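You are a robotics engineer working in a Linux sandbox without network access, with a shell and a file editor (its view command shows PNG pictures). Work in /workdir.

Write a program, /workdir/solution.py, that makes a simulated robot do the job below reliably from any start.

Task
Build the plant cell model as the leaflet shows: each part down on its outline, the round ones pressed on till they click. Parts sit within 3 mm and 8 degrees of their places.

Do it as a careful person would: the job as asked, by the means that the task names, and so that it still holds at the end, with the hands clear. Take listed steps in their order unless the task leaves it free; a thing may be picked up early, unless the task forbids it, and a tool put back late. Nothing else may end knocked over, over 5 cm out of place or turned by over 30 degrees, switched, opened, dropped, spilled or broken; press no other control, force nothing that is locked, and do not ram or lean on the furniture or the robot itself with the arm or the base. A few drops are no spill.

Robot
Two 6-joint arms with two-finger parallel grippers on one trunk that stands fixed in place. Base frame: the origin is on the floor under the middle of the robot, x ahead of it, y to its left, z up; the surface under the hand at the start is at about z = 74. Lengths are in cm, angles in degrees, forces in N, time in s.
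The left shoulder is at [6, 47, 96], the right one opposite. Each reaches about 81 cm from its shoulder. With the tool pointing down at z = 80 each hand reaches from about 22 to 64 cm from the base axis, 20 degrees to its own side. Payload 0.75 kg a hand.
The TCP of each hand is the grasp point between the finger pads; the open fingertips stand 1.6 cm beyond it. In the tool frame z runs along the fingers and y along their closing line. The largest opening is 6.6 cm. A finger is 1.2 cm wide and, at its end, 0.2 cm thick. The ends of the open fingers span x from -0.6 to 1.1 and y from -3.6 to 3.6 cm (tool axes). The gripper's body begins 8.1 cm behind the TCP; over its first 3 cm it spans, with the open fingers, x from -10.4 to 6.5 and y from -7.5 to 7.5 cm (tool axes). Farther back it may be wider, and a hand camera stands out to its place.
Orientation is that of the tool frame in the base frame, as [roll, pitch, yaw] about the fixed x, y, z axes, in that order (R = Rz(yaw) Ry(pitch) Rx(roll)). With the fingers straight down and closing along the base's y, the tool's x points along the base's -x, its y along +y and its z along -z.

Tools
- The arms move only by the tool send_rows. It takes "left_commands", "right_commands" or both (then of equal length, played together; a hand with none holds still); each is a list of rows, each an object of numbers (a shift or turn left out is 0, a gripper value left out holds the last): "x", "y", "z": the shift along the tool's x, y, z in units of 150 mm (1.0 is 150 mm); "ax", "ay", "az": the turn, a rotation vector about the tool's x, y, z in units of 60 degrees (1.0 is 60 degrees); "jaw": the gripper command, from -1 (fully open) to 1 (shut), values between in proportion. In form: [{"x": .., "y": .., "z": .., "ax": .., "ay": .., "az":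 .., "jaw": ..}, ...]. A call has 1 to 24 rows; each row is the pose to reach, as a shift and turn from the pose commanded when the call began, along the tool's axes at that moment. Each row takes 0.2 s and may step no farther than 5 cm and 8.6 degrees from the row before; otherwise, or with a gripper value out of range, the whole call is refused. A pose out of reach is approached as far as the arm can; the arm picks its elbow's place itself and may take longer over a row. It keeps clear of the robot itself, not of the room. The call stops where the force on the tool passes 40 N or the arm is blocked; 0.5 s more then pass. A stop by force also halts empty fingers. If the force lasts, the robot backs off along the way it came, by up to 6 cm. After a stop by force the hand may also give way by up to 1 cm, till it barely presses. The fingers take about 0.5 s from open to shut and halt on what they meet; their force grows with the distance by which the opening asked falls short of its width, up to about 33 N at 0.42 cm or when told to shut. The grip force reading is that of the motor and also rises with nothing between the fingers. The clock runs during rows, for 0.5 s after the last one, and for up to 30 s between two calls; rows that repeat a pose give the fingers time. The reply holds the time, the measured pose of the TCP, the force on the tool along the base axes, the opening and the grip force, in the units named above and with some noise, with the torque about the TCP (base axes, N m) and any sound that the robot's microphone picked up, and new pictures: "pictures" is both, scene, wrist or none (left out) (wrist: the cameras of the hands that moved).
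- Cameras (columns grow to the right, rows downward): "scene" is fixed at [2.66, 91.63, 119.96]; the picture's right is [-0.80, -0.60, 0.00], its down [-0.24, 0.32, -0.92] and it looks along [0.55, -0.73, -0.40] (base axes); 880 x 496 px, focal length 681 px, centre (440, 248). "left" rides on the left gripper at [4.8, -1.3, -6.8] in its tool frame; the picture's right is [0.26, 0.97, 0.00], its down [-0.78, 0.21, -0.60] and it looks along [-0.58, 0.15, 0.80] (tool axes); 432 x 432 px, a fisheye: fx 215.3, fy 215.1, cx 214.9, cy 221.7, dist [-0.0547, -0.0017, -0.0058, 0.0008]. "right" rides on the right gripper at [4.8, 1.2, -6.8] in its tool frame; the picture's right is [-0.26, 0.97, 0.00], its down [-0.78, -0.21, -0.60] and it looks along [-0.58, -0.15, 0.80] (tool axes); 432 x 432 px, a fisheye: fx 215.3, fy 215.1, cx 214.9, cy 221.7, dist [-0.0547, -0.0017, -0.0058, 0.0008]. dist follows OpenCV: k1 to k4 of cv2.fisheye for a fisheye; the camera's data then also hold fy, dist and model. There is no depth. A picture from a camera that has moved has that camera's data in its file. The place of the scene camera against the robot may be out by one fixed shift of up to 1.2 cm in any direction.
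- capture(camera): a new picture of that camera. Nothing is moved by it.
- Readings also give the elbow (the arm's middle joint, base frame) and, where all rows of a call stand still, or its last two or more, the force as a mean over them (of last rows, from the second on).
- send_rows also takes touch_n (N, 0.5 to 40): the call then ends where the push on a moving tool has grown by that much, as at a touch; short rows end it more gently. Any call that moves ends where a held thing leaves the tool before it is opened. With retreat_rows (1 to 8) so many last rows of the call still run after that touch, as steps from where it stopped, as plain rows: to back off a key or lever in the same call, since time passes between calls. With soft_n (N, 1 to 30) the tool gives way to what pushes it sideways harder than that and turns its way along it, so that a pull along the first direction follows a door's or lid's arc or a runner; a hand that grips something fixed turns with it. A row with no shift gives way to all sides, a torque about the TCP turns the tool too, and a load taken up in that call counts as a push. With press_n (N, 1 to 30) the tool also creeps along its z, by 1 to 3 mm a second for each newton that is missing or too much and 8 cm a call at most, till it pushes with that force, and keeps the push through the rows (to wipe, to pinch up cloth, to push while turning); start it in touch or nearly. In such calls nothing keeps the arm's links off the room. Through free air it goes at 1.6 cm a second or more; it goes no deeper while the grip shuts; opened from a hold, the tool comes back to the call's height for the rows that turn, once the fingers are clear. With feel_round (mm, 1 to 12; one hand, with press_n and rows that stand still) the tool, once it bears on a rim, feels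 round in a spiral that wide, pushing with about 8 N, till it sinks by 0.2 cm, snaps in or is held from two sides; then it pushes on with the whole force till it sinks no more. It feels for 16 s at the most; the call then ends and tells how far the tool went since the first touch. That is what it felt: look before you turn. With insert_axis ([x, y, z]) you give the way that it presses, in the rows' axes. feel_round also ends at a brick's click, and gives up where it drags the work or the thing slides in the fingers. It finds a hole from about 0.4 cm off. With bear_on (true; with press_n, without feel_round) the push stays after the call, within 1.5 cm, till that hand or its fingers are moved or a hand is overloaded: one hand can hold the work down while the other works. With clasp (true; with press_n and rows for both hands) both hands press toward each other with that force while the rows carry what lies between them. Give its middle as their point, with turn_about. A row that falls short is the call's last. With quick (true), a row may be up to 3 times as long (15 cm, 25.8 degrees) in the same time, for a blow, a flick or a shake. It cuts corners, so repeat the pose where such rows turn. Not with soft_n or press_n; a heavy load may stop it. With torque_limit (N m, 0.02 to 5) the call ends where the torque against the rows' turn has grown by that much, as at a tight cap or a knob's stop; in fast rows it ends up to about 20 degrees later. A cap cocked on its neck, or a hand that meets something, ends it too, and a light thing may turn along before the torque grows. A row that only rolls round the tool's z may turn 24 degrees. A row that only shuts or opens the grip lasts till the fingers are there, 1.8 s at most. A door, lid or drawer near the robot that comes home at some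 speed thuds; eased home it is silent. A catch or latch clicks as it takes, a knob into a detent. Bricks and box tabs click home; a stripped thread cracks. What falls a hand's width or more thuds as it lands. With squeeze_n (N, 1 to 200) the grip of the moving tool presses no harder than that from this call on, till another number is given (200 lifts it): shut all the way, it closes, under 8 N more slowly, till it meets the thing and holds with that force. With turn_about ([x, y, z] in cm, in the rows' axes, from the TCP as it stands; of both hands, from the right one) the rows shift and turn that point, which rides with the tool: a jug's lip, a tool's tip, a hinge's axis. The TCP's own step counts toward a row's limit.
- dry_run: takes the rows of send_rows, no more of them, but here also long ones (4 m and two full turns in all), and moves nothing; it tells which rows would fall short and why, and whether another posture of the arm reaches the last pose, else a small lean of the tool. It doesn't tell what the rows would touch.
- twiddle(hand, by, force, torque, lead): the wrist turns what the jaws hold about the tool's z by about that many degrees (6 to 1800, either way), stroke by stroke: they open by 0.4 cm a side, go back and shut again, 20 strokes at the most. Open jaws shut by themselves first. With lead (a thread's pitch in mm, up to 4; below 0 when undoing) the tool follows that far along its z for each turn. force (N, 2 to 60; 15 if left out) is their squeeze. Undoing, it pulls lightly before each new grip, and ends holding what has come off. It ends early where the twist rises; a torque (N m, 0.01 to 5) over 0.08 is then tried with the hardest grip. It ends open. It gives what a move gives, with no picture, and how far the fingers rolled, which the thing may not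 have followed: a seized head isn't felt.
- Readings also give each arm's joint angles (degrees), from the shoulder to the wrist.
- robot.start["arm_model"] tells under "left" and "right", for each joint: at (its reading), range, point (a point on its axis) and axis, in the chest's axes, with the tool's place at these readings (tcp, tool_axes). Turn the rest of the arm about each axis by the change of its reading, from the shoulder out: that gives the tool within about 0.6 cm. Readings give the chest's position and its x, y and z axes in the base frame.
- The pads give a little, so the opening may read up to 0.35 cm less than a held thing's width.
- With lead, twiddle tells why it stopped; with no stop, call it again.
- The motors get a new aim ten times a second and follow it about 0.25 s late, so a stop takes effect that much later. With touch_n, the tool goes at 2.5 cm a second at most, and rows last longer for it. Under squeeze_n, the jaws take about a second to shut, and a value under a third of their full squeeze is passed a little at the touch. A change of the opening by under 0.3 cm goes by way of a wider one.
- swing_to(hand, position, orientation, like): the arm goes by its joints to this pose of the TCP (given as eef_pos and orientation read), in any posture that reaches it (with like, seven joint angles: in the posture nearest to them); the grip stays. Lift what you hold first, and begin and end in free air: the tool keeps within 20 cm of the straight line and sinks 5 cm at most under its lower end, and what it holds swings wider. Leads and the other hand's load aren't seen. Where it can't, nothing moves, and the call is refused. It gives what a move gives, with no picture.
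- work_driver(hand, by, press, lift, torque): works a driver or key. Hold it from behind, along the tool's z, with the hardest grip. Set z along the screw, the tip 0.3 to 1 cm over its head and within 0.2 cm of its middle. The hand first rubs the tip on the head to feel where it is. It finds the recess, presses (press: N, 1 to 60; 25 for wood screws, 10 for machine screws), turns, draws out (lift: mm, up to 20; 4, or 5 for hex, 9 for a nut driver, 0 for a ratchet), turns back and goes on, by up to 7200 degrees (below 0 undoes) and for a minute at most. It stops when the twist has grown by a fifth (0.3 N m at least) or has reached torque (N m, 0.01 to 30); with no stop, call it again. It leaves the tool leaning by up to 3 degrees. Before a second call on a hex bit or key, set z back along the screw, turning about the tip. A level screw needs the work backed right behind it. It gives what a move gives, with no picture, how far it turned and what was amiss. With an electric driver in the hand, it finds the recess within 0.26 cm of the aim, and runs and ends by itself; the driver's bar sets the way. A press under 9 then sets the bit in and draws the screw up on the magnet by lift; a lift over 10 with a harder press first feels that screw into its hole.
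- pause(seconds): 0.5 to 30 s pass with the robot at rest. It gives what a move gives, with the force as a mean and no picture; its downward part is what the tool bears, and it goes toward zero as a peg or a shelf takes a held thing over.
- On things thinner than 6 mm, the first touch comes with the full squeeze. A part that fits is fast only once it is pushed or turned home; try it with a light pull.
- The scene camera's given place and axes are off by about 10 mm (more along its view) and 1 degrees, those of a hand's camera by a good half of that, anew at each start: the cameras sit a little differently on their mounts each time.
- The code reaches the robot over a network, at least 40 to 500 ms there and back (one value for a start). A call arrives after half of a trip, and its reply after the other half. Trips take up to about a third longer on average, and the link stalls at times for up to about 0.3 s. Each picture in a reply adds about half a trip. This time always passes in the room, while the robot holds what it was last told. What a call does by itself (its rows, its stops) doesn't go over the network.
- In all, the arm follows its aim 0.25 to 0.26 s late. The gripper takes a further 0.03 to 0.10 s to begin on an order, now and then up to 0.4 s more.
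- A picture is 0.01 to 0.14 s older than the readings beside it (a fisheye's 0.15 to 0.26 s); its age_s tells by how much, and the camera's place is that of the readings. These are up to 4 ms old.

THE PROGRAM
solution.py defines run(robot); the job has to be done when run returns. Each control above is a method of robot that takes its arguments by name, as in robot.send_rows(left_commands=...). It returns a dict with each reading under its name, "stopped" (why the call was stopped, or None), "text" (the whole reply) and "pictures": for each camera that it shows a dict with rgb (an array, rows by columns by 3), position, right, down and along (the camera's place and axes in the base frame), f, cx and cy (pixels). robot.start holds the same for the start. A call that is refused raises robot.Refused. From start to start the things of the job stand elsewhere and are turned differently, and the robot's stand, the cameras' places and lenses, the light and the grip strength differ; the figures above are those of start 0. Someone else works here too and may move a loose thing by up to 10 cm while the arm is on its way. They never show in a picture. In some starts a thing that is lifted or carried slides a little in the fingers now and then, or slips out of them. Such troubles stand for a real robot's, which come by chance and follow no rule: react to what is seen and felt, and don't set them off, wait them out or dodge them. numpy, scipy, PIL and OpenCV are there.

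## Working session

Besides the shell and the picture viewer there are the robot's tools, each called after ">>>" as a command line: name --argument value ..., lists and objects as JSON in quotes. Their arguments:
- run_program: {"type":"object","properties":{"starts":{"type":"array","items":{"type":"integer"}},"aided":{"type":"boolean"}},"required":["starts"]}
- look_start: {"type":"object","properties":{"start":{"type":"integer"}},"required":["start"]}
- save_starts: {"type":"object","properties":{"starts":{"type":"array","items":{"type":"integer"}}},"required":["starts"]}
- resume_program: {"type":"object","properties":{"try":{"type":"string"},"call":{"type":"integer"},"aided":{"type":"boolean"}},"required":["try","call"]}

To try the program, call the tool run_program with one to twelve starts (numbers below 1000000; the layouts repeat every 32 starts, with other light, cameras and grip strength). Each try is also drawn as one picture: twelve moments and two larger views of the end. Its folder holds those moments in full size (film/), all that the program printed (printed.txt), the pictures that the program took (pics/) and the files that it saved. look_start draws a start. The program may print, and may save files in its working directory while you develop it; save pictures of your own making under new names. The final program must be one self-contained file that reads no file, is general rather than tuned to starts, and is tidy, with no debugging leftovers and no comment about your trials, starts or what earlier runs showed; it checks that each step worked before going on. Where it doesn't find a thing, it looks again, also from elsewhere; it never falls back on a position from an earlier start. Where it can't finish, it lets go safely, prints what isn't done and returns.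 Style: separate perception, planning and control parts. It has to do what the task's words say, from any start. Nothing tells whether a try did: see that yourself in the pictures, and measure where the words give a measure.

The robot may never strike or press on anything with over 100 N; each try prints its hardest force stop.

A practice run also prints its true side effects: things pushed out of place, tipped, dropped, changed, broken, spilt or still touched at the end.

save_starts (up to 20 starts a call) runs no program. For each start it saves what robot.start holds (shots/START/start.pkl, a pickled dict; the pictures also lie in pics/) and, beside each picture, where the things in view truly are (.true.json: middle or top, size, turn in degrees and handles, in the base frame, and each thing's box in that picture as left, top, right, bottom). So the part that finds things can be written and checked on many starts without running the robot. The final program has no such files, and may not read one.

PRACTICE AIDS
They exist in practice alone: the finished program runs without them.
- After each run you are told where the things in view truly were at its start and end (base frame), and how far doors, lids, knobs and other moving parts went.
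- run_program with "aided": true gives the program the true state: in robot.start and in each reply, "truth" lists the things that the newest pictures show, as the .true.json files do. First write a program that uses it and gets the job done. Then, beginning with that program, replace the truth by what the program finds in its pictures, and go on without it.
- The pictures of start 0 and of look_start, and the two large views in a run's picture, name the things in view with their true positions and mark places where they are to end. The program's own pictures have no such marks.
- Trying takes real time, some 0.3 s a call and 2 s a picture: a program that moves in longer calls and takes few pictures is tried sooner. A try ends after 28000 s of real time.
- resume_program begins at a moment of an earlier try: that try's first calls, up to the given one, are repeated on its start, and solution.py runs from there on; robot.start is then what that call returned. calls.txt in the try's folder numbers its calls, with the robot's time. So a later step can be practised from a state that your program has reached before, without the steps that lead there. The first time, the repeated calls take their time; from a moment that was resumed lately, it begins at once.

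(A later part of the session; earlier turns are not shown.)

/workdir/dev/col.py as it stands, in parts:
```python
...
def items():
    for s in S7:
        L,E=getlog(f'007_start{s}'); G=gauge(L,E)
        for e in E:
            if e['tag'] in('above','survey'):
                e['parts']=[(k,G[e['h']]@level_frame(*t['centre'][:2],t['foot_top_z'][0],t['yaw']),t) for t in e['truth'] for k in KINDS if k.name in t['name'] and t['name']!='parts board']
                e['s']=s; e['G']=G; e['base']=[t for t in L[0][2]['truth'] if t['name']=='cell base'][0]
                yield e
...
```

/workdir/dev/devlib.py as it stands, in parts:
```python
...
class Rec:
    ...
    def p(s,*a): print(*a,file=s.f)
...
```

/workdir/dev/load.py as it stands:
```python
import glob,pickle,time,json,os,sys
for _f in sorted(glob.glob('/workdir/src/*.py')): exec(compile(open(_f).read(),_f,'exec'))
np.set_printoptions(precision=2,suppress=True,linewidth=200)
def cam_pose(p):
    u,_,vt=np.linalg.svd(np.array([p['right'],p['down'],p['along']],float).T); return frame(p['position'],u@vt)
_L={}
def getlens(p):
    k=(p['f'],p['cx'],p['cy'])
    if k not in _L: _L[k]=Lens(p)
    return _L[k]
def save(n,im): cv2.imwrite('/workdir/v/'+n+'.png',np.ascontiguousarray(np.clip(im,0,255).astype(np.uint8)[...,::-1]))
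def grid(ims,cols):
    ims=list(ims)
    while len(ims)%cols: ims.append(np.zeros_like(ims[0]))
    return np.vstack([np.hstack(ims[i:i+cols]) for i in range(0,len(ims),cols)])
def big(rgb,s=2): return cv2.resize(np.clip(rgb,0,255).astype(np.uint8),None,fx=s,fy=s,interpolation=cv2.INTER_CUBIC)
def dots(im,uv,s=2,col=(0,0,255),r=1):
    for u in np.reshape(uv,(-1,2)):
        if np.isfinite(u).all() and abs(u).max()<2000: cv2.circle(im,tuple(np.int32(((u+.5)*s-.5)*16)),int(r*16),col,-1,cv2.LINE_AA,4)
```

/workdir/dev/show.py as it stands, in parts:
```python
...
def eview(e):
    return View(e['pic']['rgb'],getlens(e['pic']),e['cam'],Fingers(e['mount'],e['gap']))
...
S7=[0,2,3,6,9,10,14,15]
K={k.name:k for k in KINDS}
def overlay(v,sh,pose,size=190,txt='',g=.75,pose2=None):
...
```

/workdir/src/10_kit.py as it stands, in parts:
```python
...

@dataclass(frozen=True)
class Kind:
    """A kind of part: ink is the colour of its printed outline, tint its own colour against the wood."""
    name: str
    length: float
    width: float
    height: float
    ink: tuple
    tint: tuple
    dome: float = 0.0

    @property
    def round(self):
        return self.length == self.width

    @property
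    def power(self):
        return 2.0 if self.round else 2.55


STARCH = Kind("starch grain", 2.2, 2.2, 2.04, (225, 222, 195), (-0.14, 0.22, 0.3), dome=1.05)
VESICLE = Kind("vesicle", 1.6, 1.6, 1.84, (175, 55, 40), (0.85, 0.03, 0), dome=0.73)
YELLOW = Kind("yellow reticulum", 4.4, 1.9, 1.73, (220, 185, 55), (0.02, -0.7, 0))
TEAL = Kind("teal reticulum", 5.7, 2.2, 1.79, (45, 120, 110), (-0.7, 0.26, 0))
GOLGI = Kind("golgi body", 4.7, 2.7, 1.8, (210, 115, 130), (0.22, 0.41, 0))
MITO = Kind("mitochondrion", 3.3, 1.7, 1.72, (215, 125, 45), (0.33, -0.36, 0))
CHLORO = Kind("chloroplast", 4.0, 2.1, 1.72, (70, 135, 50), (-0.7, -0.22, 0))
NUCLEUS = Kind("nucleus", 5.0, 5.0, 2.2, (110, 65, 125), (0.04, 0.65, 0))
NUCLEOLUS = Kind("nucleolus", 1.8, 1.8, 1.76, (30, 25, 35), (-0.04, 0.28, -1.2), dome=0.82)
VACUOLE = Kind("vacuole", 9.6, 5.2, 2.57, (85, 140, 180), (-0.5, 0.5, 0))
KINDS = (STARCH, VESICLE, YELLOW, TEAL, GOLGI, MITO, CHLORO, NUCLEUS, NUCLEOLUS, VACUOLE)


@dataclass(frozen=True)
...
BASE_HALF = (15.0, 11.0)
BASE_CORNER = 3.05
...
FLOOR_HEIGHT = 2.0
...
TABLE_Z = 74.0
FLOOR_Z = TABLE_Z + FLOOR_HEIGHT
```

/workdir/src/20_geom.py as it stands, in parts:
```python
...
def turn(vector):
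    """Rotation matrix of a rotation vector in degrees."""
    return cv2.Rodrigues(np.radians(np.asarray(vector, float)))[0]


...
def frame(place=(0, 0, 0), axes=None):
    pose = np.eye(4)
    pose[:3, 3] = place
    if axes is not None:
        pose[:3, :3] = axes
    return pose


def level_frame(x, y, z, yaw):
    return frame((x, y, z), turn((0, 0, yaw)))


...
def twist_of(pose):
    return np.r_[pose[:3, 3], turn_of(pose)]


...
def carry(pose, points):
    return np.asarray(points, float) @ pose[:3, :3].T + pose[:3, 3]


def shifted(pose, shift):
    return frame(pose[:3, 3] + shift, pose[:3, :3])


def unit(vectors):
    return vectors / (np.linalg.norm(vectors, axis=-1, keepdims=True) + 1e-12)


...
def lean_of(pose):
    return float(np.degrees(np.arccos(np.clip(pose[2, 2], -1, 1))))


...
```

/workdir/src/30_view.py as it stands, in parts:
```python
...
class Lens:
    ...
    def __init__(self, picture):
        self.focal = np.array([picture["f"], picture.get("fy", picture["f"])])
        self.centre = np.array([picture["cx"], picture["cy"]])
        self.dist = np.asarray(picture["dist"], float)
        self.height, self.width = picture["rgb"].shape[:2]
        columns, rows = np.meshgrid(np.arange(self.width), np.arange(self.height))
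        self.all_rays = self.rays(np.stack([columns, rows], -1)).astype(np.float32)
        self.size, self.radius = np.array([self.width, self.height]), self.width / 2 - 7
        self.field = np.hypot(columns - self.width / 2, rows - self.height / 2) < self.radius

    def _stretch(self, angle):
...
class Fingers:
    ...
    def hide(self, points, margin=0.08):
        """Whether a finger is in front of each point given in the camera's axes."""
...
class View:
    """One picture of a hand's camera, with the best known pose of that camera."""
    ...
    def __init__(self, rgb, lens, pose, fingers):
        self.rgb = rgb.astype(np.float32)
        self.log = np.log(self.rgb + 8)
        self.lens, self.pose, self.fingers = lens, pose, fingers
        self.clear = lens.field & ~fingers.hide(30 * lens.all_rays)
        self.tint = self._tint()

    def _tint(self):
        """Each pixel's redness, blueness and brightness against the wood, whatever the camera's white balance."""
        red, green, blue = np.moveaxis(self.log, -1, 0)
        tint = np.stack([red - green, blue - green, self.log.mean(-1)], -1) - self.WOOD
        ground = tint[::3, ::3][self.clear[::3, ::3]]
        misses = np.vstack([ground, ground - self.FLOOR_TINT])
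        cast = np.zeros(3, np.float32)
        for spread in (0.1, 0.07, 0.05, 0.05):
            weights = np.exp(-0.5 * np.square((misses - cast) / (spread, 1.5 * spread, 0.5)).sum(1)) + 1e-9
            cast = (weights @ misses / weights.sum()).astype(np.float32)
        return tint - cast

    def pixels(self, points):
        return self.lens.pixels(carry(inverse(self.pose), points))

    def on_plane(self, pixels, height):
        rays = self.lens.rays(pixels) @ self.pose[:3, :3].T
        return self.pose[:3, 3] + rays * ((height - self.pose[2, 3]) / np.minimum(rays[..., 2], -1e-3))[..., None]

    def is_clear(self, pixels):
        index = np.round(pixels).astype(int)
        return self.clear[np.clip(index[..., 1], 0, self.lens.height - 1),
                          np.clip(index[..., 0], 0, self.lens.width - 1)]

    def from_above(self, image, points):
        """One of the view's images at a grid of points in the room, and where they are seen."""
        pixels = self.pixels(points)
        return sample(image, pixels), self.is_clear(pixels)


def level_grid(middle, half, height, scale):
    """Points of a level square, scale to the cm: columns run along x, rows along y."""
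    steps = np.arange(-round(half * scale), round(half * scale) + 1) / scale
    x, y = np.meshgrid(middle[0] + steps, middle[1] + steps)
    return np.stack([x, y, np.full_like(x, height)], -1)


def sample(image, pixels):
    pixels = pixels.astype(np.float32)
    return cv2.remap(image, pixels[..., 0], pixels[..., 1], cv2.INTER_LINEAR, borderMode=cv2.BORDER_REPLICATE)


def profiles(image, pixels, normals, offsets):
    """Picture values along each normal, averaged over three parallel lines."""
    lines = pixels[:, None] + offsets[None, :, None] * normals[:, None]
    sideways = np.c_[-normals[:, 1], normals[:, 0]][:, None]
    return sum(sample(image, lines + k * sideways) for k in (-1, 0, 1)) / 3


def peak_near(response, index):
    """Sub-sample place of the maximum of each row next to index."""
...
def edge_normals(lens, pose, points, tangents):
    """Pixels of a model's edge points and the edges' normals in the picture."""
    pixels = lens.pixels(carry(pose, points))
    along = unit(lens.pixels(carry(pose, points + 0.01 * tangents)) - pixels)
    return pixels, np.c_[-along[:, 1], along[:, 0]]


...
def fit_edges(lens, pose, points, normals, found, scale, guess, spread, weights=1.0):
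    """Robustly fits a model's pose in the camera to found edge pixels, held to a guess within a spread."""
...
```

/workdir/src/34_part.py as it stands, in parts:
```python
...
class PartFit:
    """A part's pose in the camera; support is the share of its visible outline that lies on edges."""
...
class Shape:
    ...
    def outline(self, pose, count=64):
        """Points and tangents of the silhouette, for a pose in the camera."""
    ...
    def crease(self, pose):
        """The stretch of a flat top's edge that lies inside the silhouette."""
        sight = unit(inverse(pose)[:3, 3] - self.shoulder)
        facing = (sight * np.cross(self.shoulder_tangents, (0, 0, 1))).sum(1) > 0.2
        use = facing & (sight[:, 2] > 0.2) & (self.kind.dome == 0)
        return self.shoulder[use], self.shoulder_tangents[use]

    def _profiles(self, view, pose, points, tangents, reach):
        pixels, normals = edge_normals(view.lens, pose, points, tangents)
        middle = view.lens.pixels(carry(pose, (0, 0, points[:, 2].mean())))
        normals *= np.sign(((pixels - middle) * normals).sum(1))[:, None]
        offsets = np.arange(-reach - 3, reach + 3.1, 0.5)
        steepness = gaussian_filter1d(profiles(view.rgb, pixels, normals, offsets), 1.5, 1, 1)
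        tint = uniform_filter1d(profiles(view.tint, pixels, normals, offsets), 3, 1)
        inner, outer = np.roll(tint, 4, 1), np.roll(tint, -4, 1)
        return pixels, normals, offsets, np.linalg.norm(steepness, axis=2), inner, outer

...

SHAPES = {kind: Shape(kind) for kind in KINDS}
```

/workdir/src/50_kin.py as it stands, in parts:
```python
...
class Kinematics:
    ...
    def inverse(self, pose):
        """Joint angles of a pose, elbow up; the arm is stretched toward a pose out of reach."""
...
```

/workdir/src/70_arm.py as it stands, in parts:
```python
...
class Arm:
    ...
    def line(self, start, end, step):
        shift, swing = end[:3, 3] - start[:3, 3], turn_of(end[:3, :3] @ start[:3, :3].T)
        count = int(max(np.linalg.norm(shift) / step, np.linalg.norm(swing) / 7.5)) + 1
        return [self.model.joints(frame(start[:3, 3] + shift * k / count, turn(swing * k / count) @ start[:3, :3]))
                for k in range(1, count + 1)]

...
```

View /workdir/v/a.png

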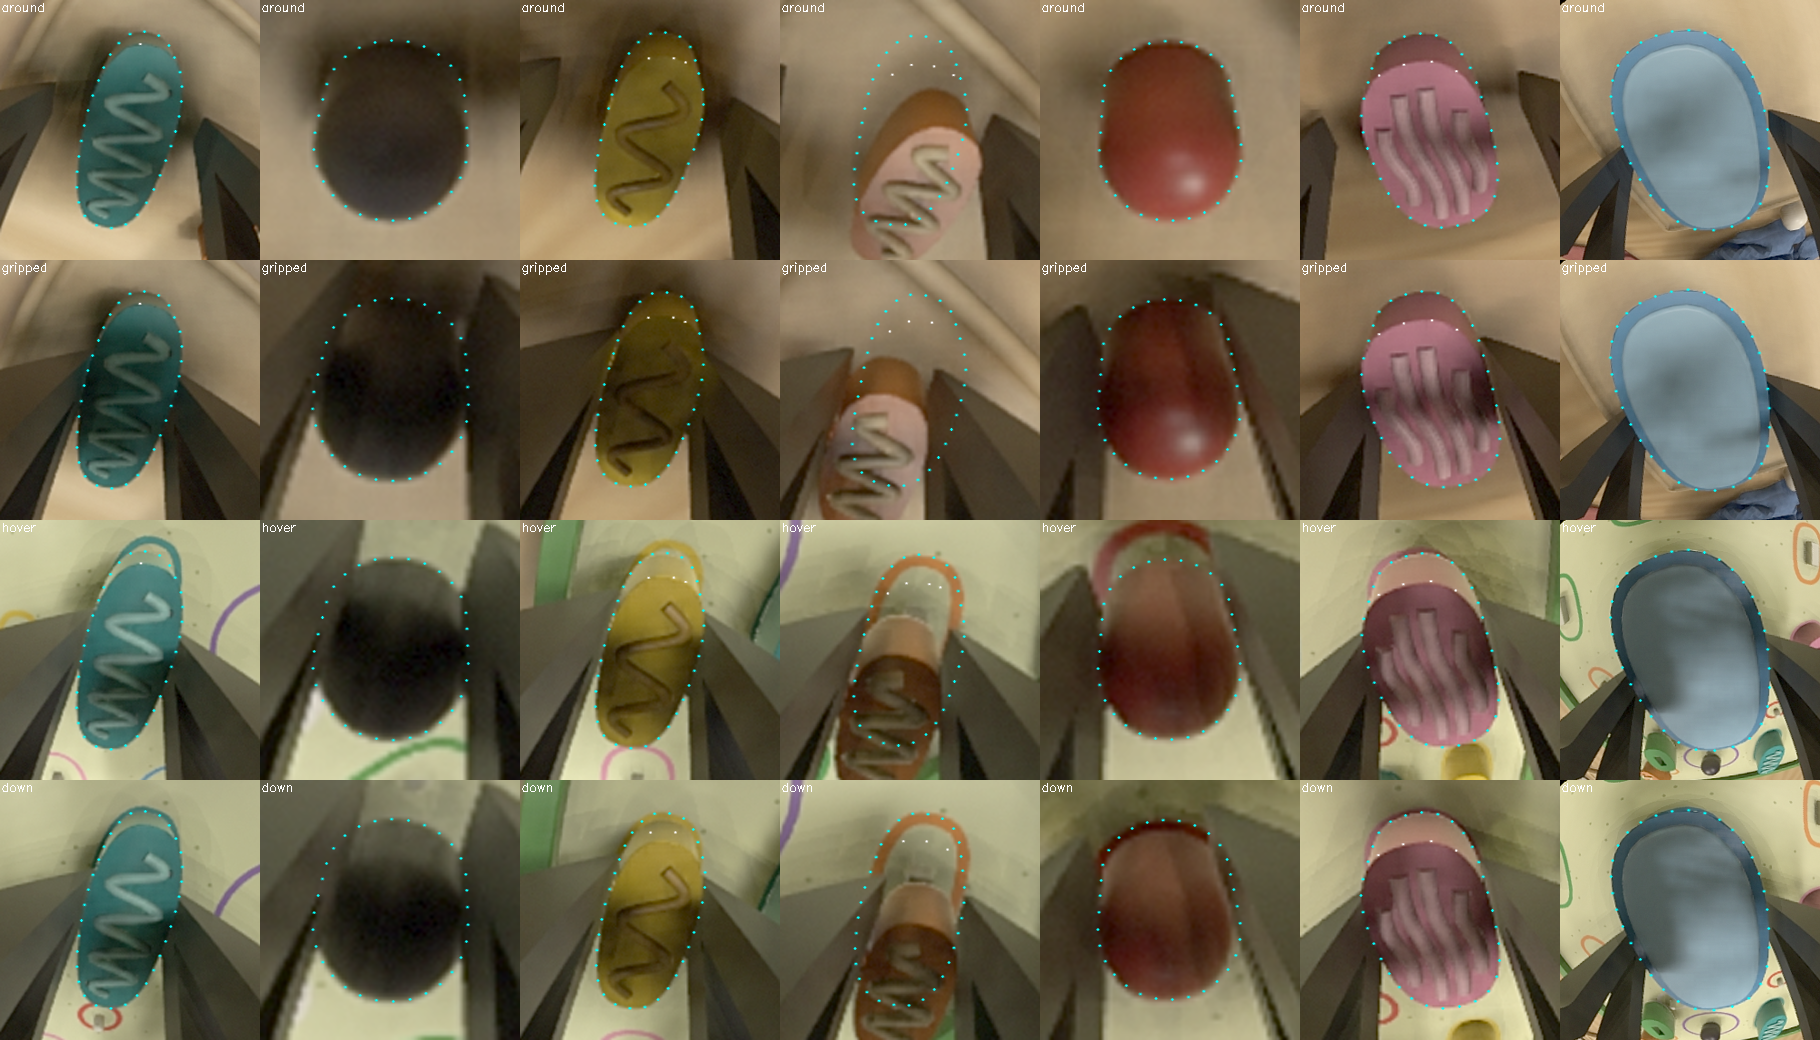

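```bash
cd /workdir && python3 - <<'E'
s=open('/workdir/src/30_view.py').read()
s=s.replace("        self.tint = self._tint()\n","        self.tint = self._tint()\n        self.grain = self._grain()\n")
s=s.replace("        return tint - cast\n",'''        return tint - cast

    def _grain(self):
        """The edges' directions as vectors at twice their angle, about 1 long on any clear edge."""
        smooth = cv2.GaussianBlur(self.log, (0, 0), 0.9)
        right, down = (cv2.Sobel(smooth, cv2.CV_32F, *order, scale=0.125) for order in ((1, 0), (0, 1)))
        right, down = (slope - 0.55 * slope.mean(-1, keepdims=True) for slope in (right, down))
        xx, xy, yy = (right * right).sum(-1), (right * down).sum(-1), (down * down).sum(-1)
        return np.stack([xx - yy, 2 * xy], -1) / (xx + yy + 0.022 ** 2)[..., None]

    def edginess(self, pixels, normals):
        """From -1 to 1: how plainly an edge with that normal runs through each pixel."""
        grain = sample(self.grain, pixels.reshape(-1, pixels.shape[-2], 2)).reshape(pixels.shape)
        return grain[..., 0] * (normals[:, 0] ** 2 - normals[:, 1] ** 2) + grain[..., 1] * 2 * normals.prod(1)
''')
open('/workdir/src/30_view.py','w').write(s)
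s=open('/workdir/src/34_part.py').read()
a=s.index('    def _profiles(self'); b=s.index('SHAPES = ')
s=s[:a]+'''    def _edge_model(self, view, pose, foot):
        """The visible edges' points, pixels and normals; without foot, a flat part's lower edges are left out."""
        points, tangents = (np.vstack(pair) for pair in zip(self.outline(pose), self.crease(pose)))
        pixels, normals = edge_normals(view.lens, pose, points, tangents)
        use = view.lens.in_field(pixels) & ~view.fingers.hide(carry(pose, points))
        if not foot and not self.kind.dome:
            use &= points[:, 2] > 0.5
        return points[use], pixels[use], normals[use]

    def search(self, view, poses, shifts, foot=True):
        """Of all the poses in the camera, each with all the shifts, the one whose edges match best."""
        best, best_score = poses[0], -np.inf
        for pose in poses:
            points, tangents = (np.vstack(pair) for pair in zip(self.outline(pose, 40), self.crease(pose)))
            weights = np.where(points[:, 2] > 0.5, 1.0, 0.5 * (foot or self.kind.dome > 0))
            pixels = view.lens.pixels(carry(pose, points) + shifts[:, None])
            match = view.edginess(pixels, edge_normals(view.lens, pose, points, tangents)[1])
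            scores = np.where(view.is_clear(pixels), match, 0.3) @ weights / weights.sum()
            if scores.max() > best_score:
                best, best_score = shifted(pose, shifts[scores.argmax()]), scores.max()
        return best, best_score

    def fit(self, view, guess, spread, start=None, foot=True):
        """Refines a pose in the camera that is good to a few pixels, held to the guess within a spread."""
        pose = guess if start is None else start
        for reach in (3.5, 2.5, 1.5, 1.5):
            points, pixels, normals = self._edge_model(view, pose, foot)
            if len(points) < 8:
                return PartFit(pose, 0.0, 0, np.diag(1 / np.square(spread)))
            offsets = np.arange(-reach - 3, reach + 3.1, 0.5)
            steepness = np.linalg.norm(gaussian_filter1d(profiles(view.rgb, pixels, normals, offsets), 1.5, 1, 1), axis=2)
            match = view.edginess(pixels + offsets[:, None, None] * normals, normals).T
            merit = np.sqrt(steepness) * np.maximum(match, 0) * np.exp(-0.3 * np.square(offsets / reach))
            index = merit[:, 6:-6].argmax(1) + 6
            found = pixels + (offsets[0] + 0.5 * peak_near(steepness, index))[:, None] * normals
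            plainness = np.clip(match[np.arange(len(index)), index], 0, 1)
            pose, misses, information = fit_edges(view.lens, pose, points, normals, found, reach / 2.2, guess, spread,
                                                  plainness ** 2)
        clear = view.is_clear(pixels)
        hits = int((clear & (plainness > 0.3) & (abs(misses) < 1.0)).sum())
        return PartFit(pose, hits / max(clear.sum(), 20), hits, information)

    def tints(self, view, pose):
        """The tints at points spread within the silhouette."""
        pixels = view.lens.pixels(carry(pose, self.outline(pose, 24)[0]))
        middle = pixels.mean(0)
        within = middle + (pixels - middle) * np.array([0.25, 0.5, 0.65, 0.8])[:, None, None]
        return sample(view.tint, within)[view.is_clear(within)]


'''+s[b:]
open('/workdir/src/34_part.py','w').write(s)
s=open('/workdir/src/30_view.py').read()
s=s.replace("        self.size, self.radius = np.array([self.width, self.height]), self.width / 2 - 7\n        self.field = np.hypot(columns - self.width / 2, rows - self.height / 2) < self.radius\n","""        self.field = self.in_field(np.stack([columns, rows], -1))

    def in_field(self, pixels):
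        return np.hypot(pixels[..., 0] - self.width / 2, pixels[..., 1] - self.height / 2) < self.width / 2 - 7
""")
open('/workdir/src/30_view.py','w').write(s)
E
cd dev && cat > p4.py <<'E'
from show import *
EE=pickle.load(open('items.pkl','rb')); R=[]; ims=[]
g=np.arange(-1.2,1.21,.15); SH=np.stack(np.meshgrid(g,g,[0]),-1).reshape(-1,3)
for e in EE:
    v=eview(e)
    for n,P,t in e['parts']:
        d=np.linalg.norm(P[:3,3]-v.pose[:3,3]); 
        if d>45 or (v.pose[2,3]-75)/d<.55: continue
        sh=SHAPES[K[n]]; G=inverse(v.pose)@P
        if v.is_clear(v.lens.pixels(carry(G,sh.outline(G)[0]))).mean()<.9: continue
        s,sc=sh.search(v,[G],SH@v.pose[:3,:3]); f=sh.fit(v,G,(1,1,.3,.2,.2,10),start=s); dd=twist_of(inverse(G)@f.pose); T=sh.tints(v,f.pose)
        R.append(dict(n=n,tag=e['tag'],d=d,sc=sc,sup=f.support,err=dd,t=T.mean(0),s=e['s']))
        if f.support<.6 and len(ims)<60: ims.append(overlay(v,sh,f.pose,150,f"{e['s']} d{d:.0f} {sc:.2f} {f.support:.2f}"))
pickle.dump(R,open('p4.pkl','wb'))
for n in K:
    for lo,hi in((0,18),(18,45)):
        r=[x for x in R if x['n']==n and lo<x['d']<hi]; A=np.array([x['err'] for x in r]); print(f'{n:17}',lo,len(r),'score',np.percentile([x['sc'] for x in r],[5,50]),'sup',np.percentile([x['sup'] for x in r],[5,50]),'z',A[:,2].mean().round(2),A[:,2].std().round(2),'xy',np.percentile(np.hypot(A[:,0],A[:,1]),[50,95]),'t',np.mean([x['t'] for x in r],0))
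im=np.full((750,750,3),128,np.uint8); f=lambda p:(int(375+p[0]*360),int(375-p[1]*360))
for q in np.arange(-1,1.1,.2): cv2.line(im,f((q,-2)),f((q,2)),(110,110,110)); cv2.line(im,f((-2,q)),f((2,q)),(110,110,110))
cv2.circle(im,f((0,0)),4,(0,0,0),1)
for x in R:
    if x['sup']>.5: cv2.circle(im,f(x['t']),2,K[x['n']].ink,-1)
ims+=[np.zeros((150,150,3),np.uint8)]*40
save('a',np.hstack([im,grid(ims[:35],7)]))
E
time python3 p4.py
```

```text
starch grain      0 10 score [0.64 0.8 ] sup [0.67 0.79] z 0.18 0.15 xy [0.23 0.7 ] t [-0.14  0.22  0.14]
starch grain      18 17 score [0.66 0.86] sup [0.63 0.77] z 0.07 0.13 xy [0.29 1.04] t [-0.15  0.24  0.28]
vesicle           0 29 score [0.94 0.95] sup [0.94 1.  ] z 0.04 0.1 xy [0.32 1.01] t [ 0.77  0.09 -0.71]
vesicle           18 40 score [0.88 0.95] sup [0.91 1.  ] z -0.04 0.08 xy [0.32 0.84] t [ 0.72  0.03 -0.67]
yellow reticulum  0 14 score [0.82 0.9 ] sup [0.77 0.92] z 0.02 0.05 xy [0.48 0.73] t [ 0.02 -0.74 -0.3 ]
yellow reticulum  18 17 score [0.73 0.84] sup [0.78 0.9 ] z -0.01 0.12 xy [0.51 0.78] t [ 0.02 -0.82 -0.31]
teal reticulum    0 15 score [0.91 0.95] sup [0.85 0.95] z 0.01 0.12 xy [0.25 1.  ] t [-0.7   0.27 -0.34]
teal reticulum    18 21 score [0.83 0.92] sup [0.93 0.96] z -0.03 0.12 xy [0.45 1.03] t [-0.66  0.25 -0.24]
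golgi body        0 11 score [0.84 0.9 ] sup [0.84 0.91] z 0.02 0.07 xy [0.24 0.95] t [0.19 0.44 0.12]
golgi body        18 20 score [0.81 0.92] sup [0.83 0.93] z -0.04 0.13 xy [0.32 0.85] t [0.23 0.44 0.1 ]
mitochondrion     0 28 score [0.75 0.85] sup [0.84 0.93] z 0.03 0.09 xy [0.37 0.92] t [ 0.17 -0.15 -0.18]
mitochondrion     18 61 score [0.59 0.7 ] sup [0.62 0.86] z -0.07 0.11 xy [0.38 1.19] t [ 0.2  -0.23 -0.21]
chloroplast       0 34 score [0.89 0.94] sup [0.93 0.99] z -0.01 0.08 xy [0.32 0.81] t [-0.7  -0.21 -0.55]
chloroplast       18 56 score [0.8  0.89] sup [0.87 0.96] z -0.17 0.19 xy [0.31 0.85] t [-0.7  -0.29 -0.55]
nucleus           0 9 score [0.9  0.93] sup [0.71 0.97] z -0.05 0.07 xy [0.55 1.1 ] t [-0.02  0.61  0.01]
nucleus           18 11 score [0.89 0.93] sup [0.65 0.77] z -0.11 0.11 xy [0.56 0.86] t [0.01 0.62 0.08]
nucleolus         0 13 score [0.93 0.96] sup [0.88 1.  ] z -0.07 0.16 xy [0.27 1.01] t [-0.03  0.31 -1.1 ]
nucleolus         18 22 score [0.92 0.97] sup [0.97 1.  ] z -0.11 0.07 xy [0.3  0.96] t [-0.02  0.24 -0.97]
vacuole           0 7 score [0.96 0.97] sup [0.96 0.98] z -0.01 0.09 xy [0.37 0.75] t [-0.46  0.48  0.15]
vacuole           18 20 score [0.93 0.95] sup [0.76 0.91] z -0.1 0.13 xy [0.23 0.81] t [-0.48  0.5   0.18]
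real	0m28.712s
user	0m27.867s
sys	0m0.957s
```

View /workdir/v/a.png

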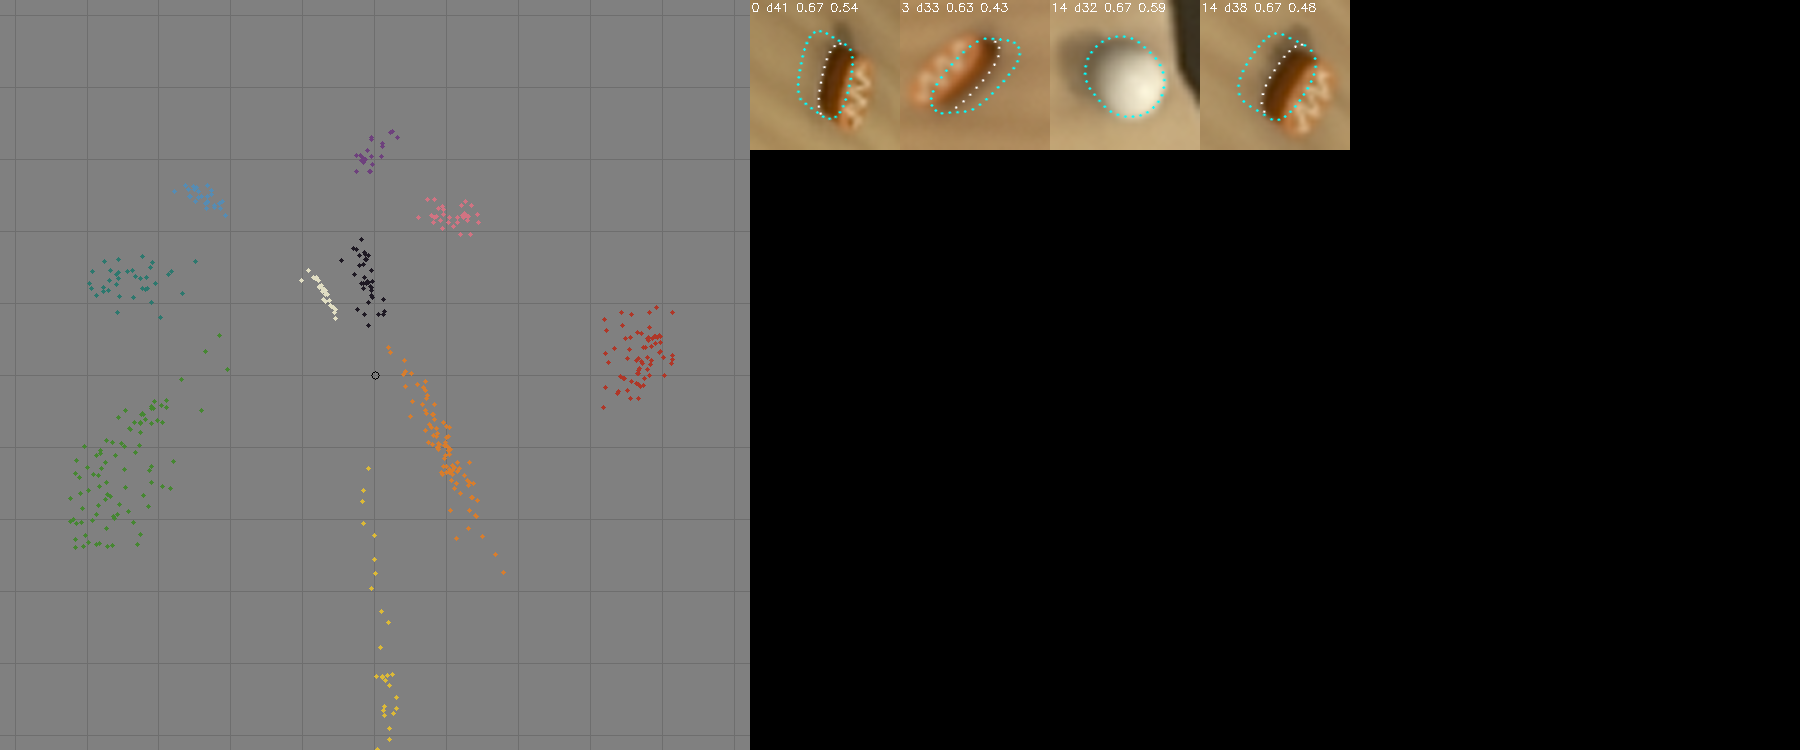

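```bash
cd /workdir && python3 - <<'E'
s=open('/workdir/src/10_kit.py').read()
a=s.index('@dataclass(frozen=True)\nclass Kind'); b=s.index('KINDS = ')
s=s[:a]+'''@dataclass(frozen=True)
class Kind:
    """A kind of part. Its tint (redness and blueness against wood) runs from deep to pale with the glare on it."""
    name: str
    length: float
    width: float
    height: float
    dome: float
    ink: tuple
    deep: tuple
    pale: tuple
    brightness: tuple = (-1.6, 1.0)

    @property
    def round(self):
        return self.length == self.width

    @property
    def power(self):
        return 2.0 if self.round else 2.55


STARCH = Kind("starch grain", 2.2, 2.2, 2.04, 1.05, (225, 222, 195), (-0.12, 0.18), (-0.19, 0.29), (-0.4, 1.0))
VESICLE = Kind("vesicle", 1.6, 1.6, 1.84, 0.73, (175, 55, 40), (0.8, -0.05), (0.66, 0.15))
YELLOW = Kind("yellow reticulum", 4.4, 1.9, 1.73, 0, (220, 185, 55), (0.03, -1.0), (-0.02, -0.28))
TEAL = Kind("teal reticulum", 5.7, 2.2, 1.79, 0, (45, 120, 110), (-0.85, 0.26), (-0.52, 0.27))
GOLGI = Kind("golgi body", 4.7, 2.7, 1.8, 0, (210, 115, 130), (0.33, 0.43), (0.13, 0.44))
MITO = Kind("mitochondrion", 3.3, 1.7, 1.72, 0, (215, 125, 45), (0.42, -0.62), (0.07, 0.04))
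CHLORO = Kind("chloroplast", 4.0, 2.1, 1.72, 0, (70, 135, 50), (-0.8, -0.45), (-0.45, 0.04))
NUCLEUS = Kind("nucleus", 5.0, 5.0, 2.2, 0, (110, 65, 125), (0.12, 0.75), (-0.04, 0.57))
NUCLEOLUS = Kind("nucleolus", 1.8, 1.8, 1.76, 0.82, (30, 25, 35), (0.02, 0.16), (-0.05, 0.37), (-2.5, -0.6))
VACUOLE = Kind("vacuole", 9.6, 5.2, 2.57, 0, (85, 140, 180), (-0.62, 0.56), (-0.42, 0.45))
'''+s[b:]
open('/workdir/src/10_kit.py','w').write(s)
s=open('/workdir/src/20_geom.py').read()
s=s.rstrip()+'''


def lattice(reach, step, axes):
    """Shifts on a grid spanned by the given axes."""
    steps = np.arange(-round(reach / step), round(reach / step) + 1) * step
    return np.stack(np.meshgrid(*[steps] * len(axes)), -1).reshape(-1, len(axes)) @ np.asarray(axes, float)


def off_base(base, points):
    """How far outside the cell base's edge each point is, seen from above; below 0 within it."""
    x, y = np.moveaxis(abs(carry(inverse(base), points)[..., :2]) - BASE_HALF, -1, 0)
    return np.maximum(np.maximum(x, y), (x + y + BASE_CORNER) / np.sqrt(2))


'''
open('/workdir/src/20_geom.py','w').write(s)
E
cat > src/36_find.py <<'E'
@dataclass(eq=False)
class Part:
    """A loose part, with the pose of its foot in the room and how sure that sighting is."""
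    kind: Kind
    pose: np.ndarray
    sureness: float = 1.0

    @property
    def middle(self):
        return carry(self.pose, (0, 0, self.kind.height / 2))

    @property
    def upright(self):
        return lean_of(self.pose) < 8


def tint_miss(kind, tints):
    """How far tints are from those that a kind of part shows."""
    span = np.subtract(kind.deep, kind.pale)
    rest = tints[..., :2] - kind.pale
    rest = rest - np.clip(rest @ span / (span @ span), 0, 1)[..., None] * span
    shade = tints[..., 2] - np.clip(tints[..., 2], *kind.brightness)
    return np.sqrt(np.square(rest).sum(-1) + np.square(0.4 * shade))


def is_wood(tints):
    """Wood keeps its hue in shade and glare, which only deepen or pale it."""
    paleness = tints[..., 1]
    return ((abs(tints[..., 0] + 0.4 * paleness) < 0.085) & (paleness > -0.25) & (paleness < 0.17)
            & (tints[..., 2] > -1.0))


def is_floor(tints):
    return (np.linalg.norm(tints[..., :2] - View.FLOOR_TINT[:2], axis=-1) < 0.13) & (tints[..., 2] > -1.0)


class PartFinder:
    """Finds the loose parts in one view: spots of their colour first, then their outline round each spot."""

    SCALE = 3.0

    def __init__(self, view, base):
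        self.view, self.base = view, base
        eye = view.pose[:3, 3]
        self.grid = level_grid(eye, max(1.45 * (eye[2] - TABLE_Z), 20), TABLE_Z + 1.5, self.SCALE)
        on_base = off_base(base, self.grid) < 0
        self.grid[on_base, 2] += FLOOR_HEIGHT
        self.tint, self.seen = view.from_above(view.tint, self.grid)

    def _blurred(self, radius):
        weight = self.seen.astype(np.float32)
        total, count = (cv2.GaussianBlur(image, (0, 0), radius * self.SCALE)
                        for image in (self.tint * weight[..., None], weight))
        return total / np.maximum(count, 1e-3)[..., None]

    def spots(self, kind, most=8):
        inner, outer = self._blurred(0.22 * kind.width), self._blurred(0.7 * kind.width + 0.5)
        wanted = np.r_[np.add(kind.deep, kind.pale) / 2, 0.12 * sum(kind.brightness) * (kind.dome > 0)]
        contrast = ((inner - outer) @ unit(wanted) * (tint_miss(kind, inner) < 0.2) * self.seen).astype(np.float32)
        size = 2 * int(kind.length * self.SCALE / 2) + 1
        peaks = (contrast >= cv2.dilate(contrast, np.ones((size, size)))) & (contrast > 0.12 * np.linalg.norm(wanted))
        return self.grid[peaks][np.argsort(-contrast[peaks])[:most]]

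    def _surround(self, shape, pose):
        """The share of bare ground round an outline."""
        view = self.view
        pixels = view.lens.pixels(carry(pose, shape.outline(pose, 24)[0]))
        per_cm = view.lens.focal[0] / np.linalg.norm(pose[:3, 3])
        ring = pixels + unit(pixels - pixels.mean(0)) * per_cm * np.array([0.6, 1.0])[:, None, None]
        tints = sample(view.tint, ring)[view.is_clear(ring)]
        near_base = off_base(self.base, (view.pose @ pose)[:3, 3]) < 1
        return (is_wood(tints) | (is_floor(tints) & near_base)).sum() / max(len(tints), 12)

    def examine(self, kind, spot, rests=(np.eye(3),)):
        """The part of that kind that best fits round a spot, in one of the given ways of resting."""
        view, shape = self.view, SHAPES[kind]
        ground = FLOOR_Z if off_base(self.base, spot) < 0 else TABLE_Z + 0.3
        into_camera, poses = inverse(view.pose), []
        for rest in rests:
            turns = [0] if kind.round and rest[2, 2] > 0.9 else range(0, 180 if rest[2, 2] > 0.9 else 360, 12)
            for yaw in turns:
                axes = turn((0, 0, yaw)) @ rest
                place = np.r_[spot[:2] - axes[:2, 2] * kind.height / 2, ground - (shape.cloud @ axes[2]).min()]
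                poses.append(into_camera @ frame(place, axes))
        step = max(0.17, 2 * np.linalg.norm(poses[0][:3, 3]) / view.lens.focal[0])
        rough, score = shape.search(view, poses, lattice(0.9 + 0.12 * kind.length, step, view.pose[:2, :3]))
        if score < 0.3:
            return None
        upright = lean_of(view.pose @ rough) < 1
        fit = shape.fit(view, rough, (0.6, 0.6, 0.35, 0.3, 0.3, 8) if upright else (0.4, 0.4, 0.4, 5, 5, 5))
        tints = shape.tints(view, fit.pose)
        if len(tints) < 40:
            return None
        misses = {other: tint_miss(other, tints.mean(0)) for other in KINDS}
        colour = np.exp(-np.square(misses[kind] / 0.16)) * (misses[kind] < min(misses.values()) + 0.04)
        return Part(kind, view.pose @ fit.pose, fit.support * colour * min(self._surround(shape, fit.pose) / 0.6, 1))

    def find(self, kinds, least=0.5):
        parts = [self.examine(kind, spot) for kind in kinds for spot in self.spots(kind)]
        return distinct([part for part in parts if part and part.sureness >= least])


def distinct(parts):
    """The surest of the sightings at each place."""
    kept = []
    for part in sorted(parts, key=lambda part: -part.sureness):
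        if all(np.linalg.norm((part.middle - other.middle)[:2]) > 0.5 * (part.kind.width + other.kind.width)
               for other in kept):
            kept.append(part)
    return kept


E
cd dev && cat > p5.py <<'E'
from show import *
EE=pickle.load(open('items.pkl','rb')); ims=[]; TP=[]; FP=[]; t0=time.time(); nv=0
tag=sys.argv[1]
for s in S7:
    got={}
    for e in EE:
        if e['s']!=s or e['tag']!=tag: continue
        v=eview(e); B=e['G'][e['h']]@level_frame(*e['base']['centre'][:2],76,e['base']['yaw']); F=PartFinder(v,B).find(KINDS,.2); nv+=1
        for n,P,t in e['parts']:
            if tag=='survey' or t['centre']==e['thing']['centre']: got.setdefault((n,tuple(t['centre'])),[])
        for p in F:
            m=[(n,tuple(t['centre'])) for n,P,t in e['parts'] if n==p.kind.name and np.linalg.norm(P[:2,3]-p.pose[:2,3])<1.8]
            if m:
                TP.append(p.sureness)
                if m[0] in got: got[m[0]].append(round(p.sureness,2))
            else:
                FP.append(p.sureness); ims.append((p.sureness,overlay(v,SHAPES[p.kind],inverse(v.pose)@p.pose,150,f"{s} {p.kind.name[:7]} {p.sureness:.2f} {p.pose[0,3]:.0f},{p.pose[1,3]:.0f}")))
    print(s,len(got),[(k,x) for k,x in got.items() if max(x+[0])<.72])
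print('TP',len(TP),np.percentile(TP,[2,5,10,25,50]),'FP',np.sort(FP)[::-1],(time.time()-t0)/nv)
save('a',grid([i for _,i in sorted(ims,key=lambda x:-x[0])][:36]+[np.zeros((150,150,3),np.uint8)],12))
E
python3 p5.py survey
```

```text
0 15 [(('mitochondrion', (34.9, 35.1, 74.9)), [np.float64(0.46)]), (('mitochondrion', (76.1, 50.3, 74.9)), [])]
2 15 [(('mitochondrion', (56.6, 43.9, 74.9)), [np.float64(0.59), np.float64(0.68), np.float64(0.52)])]
3 15 [(('nucleus', (69.1, 41.9, 75.4)), [np.float64(0.6), np.float64(0.47)])]
6 15 []
9 15 [(('mitochondrion', (33.9, -42.2, 74.9)), [])]
10 15 [(('mitochondrion', (68.8, 18.3, 74.9)), [np.float64(0.45), np.float64(0.62)]), (('nucleus', (27.5, 16.3, 75.4)), [np.float64(0.52)])]
14 15 [(('mitochondrion', (60.0, -40.3, 74.9)), [np.float64(0.57)]), (('yellow reticulum', (23.5, 32.1, 74.9)), [np.float64(0.56)]), (('starch grain', (48.6, -35.9, 75.0)), [np.float64(0.62), np.float64(0.59)])]
15 15 [(('mitochondrion', (36.4, 19.8, 74.9)), [np.float64(0.53), np.float64(0.44)])]
TP 298 [0.37 0.45 0.55 0.72 0.84] FP [0.63 0.62 0.62 0.59 0.58 0.58 0.57 0.56 0.55 0.53 0.52 0.52 0.52 0.52 0.51 0.5  0.5  0.5  0.49 0.49 0.49 0.47 0.45 0.45 0.44 0.44 0.43 0.43 0.43 0.43 0.42 0.42 0.41 0.41 0.4  0.4  0.4  0.4  0.39
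 0.39 0.39 0.39 0.39 0.39 0.38 0.38 0.37 0.37 0.37 0.37 0.37 0.36 0.36 0.36 0.36 0.36 0.36 0.35 0.35 0.35 0.35 0.35 0.35 0.35 0.35 0.34 0.34 0.34 0.34 0.34 0.34 0.34 0.33 0.33 0.32 0.32 0.32 0.32
 0.32 0.32 0.32 0.32 0.31 0.31 0.31 0.31 0.3  0.3  0.3  0.3  0.3  0.29 0.29 0.29 0.29 0.29 0.29 0.29 0.29 0.28 0.28 0.28 0.28 0.28 0.28 0.28 0.28 0.28 0.28 0.28 0.27 0.27 0.27 0.27 0.27 0.27 0.27
 0.27 0.27 0.27 0.27 0.27 0.27 0.27 0.27 0.27 0.27 0.26 0.26 0.26 0.26 0.26 0.26 0.26 0.26 0.26 0.26 0.26 0.26 0.25 0.25 0.25 0.25 0.25 0.25 0.25 0.25 0.25 0.25 0.25 0.25 0.25 0.25 0.25 0.24 0.24
 0.24 0.24 0.24 0.24 0.24 0.24 0.24 0.24 0.24 0.24 0.23 0.23 0.23 0.23 0.23 0.23 0.23 0.23 0.23 0.23 0.22 0.22 0.22 0.22 0.22 0.22 0.22 0.22 0.22 0.22 0.22 0.22 0.21 0.21 0.21 0.21 0.21 0.21 0.21
 0.21 0.21 0.21 0.21 0.21 0.2  0.2  0.2  0.2  0.2  0.2 ] 1.3323964215815067
```

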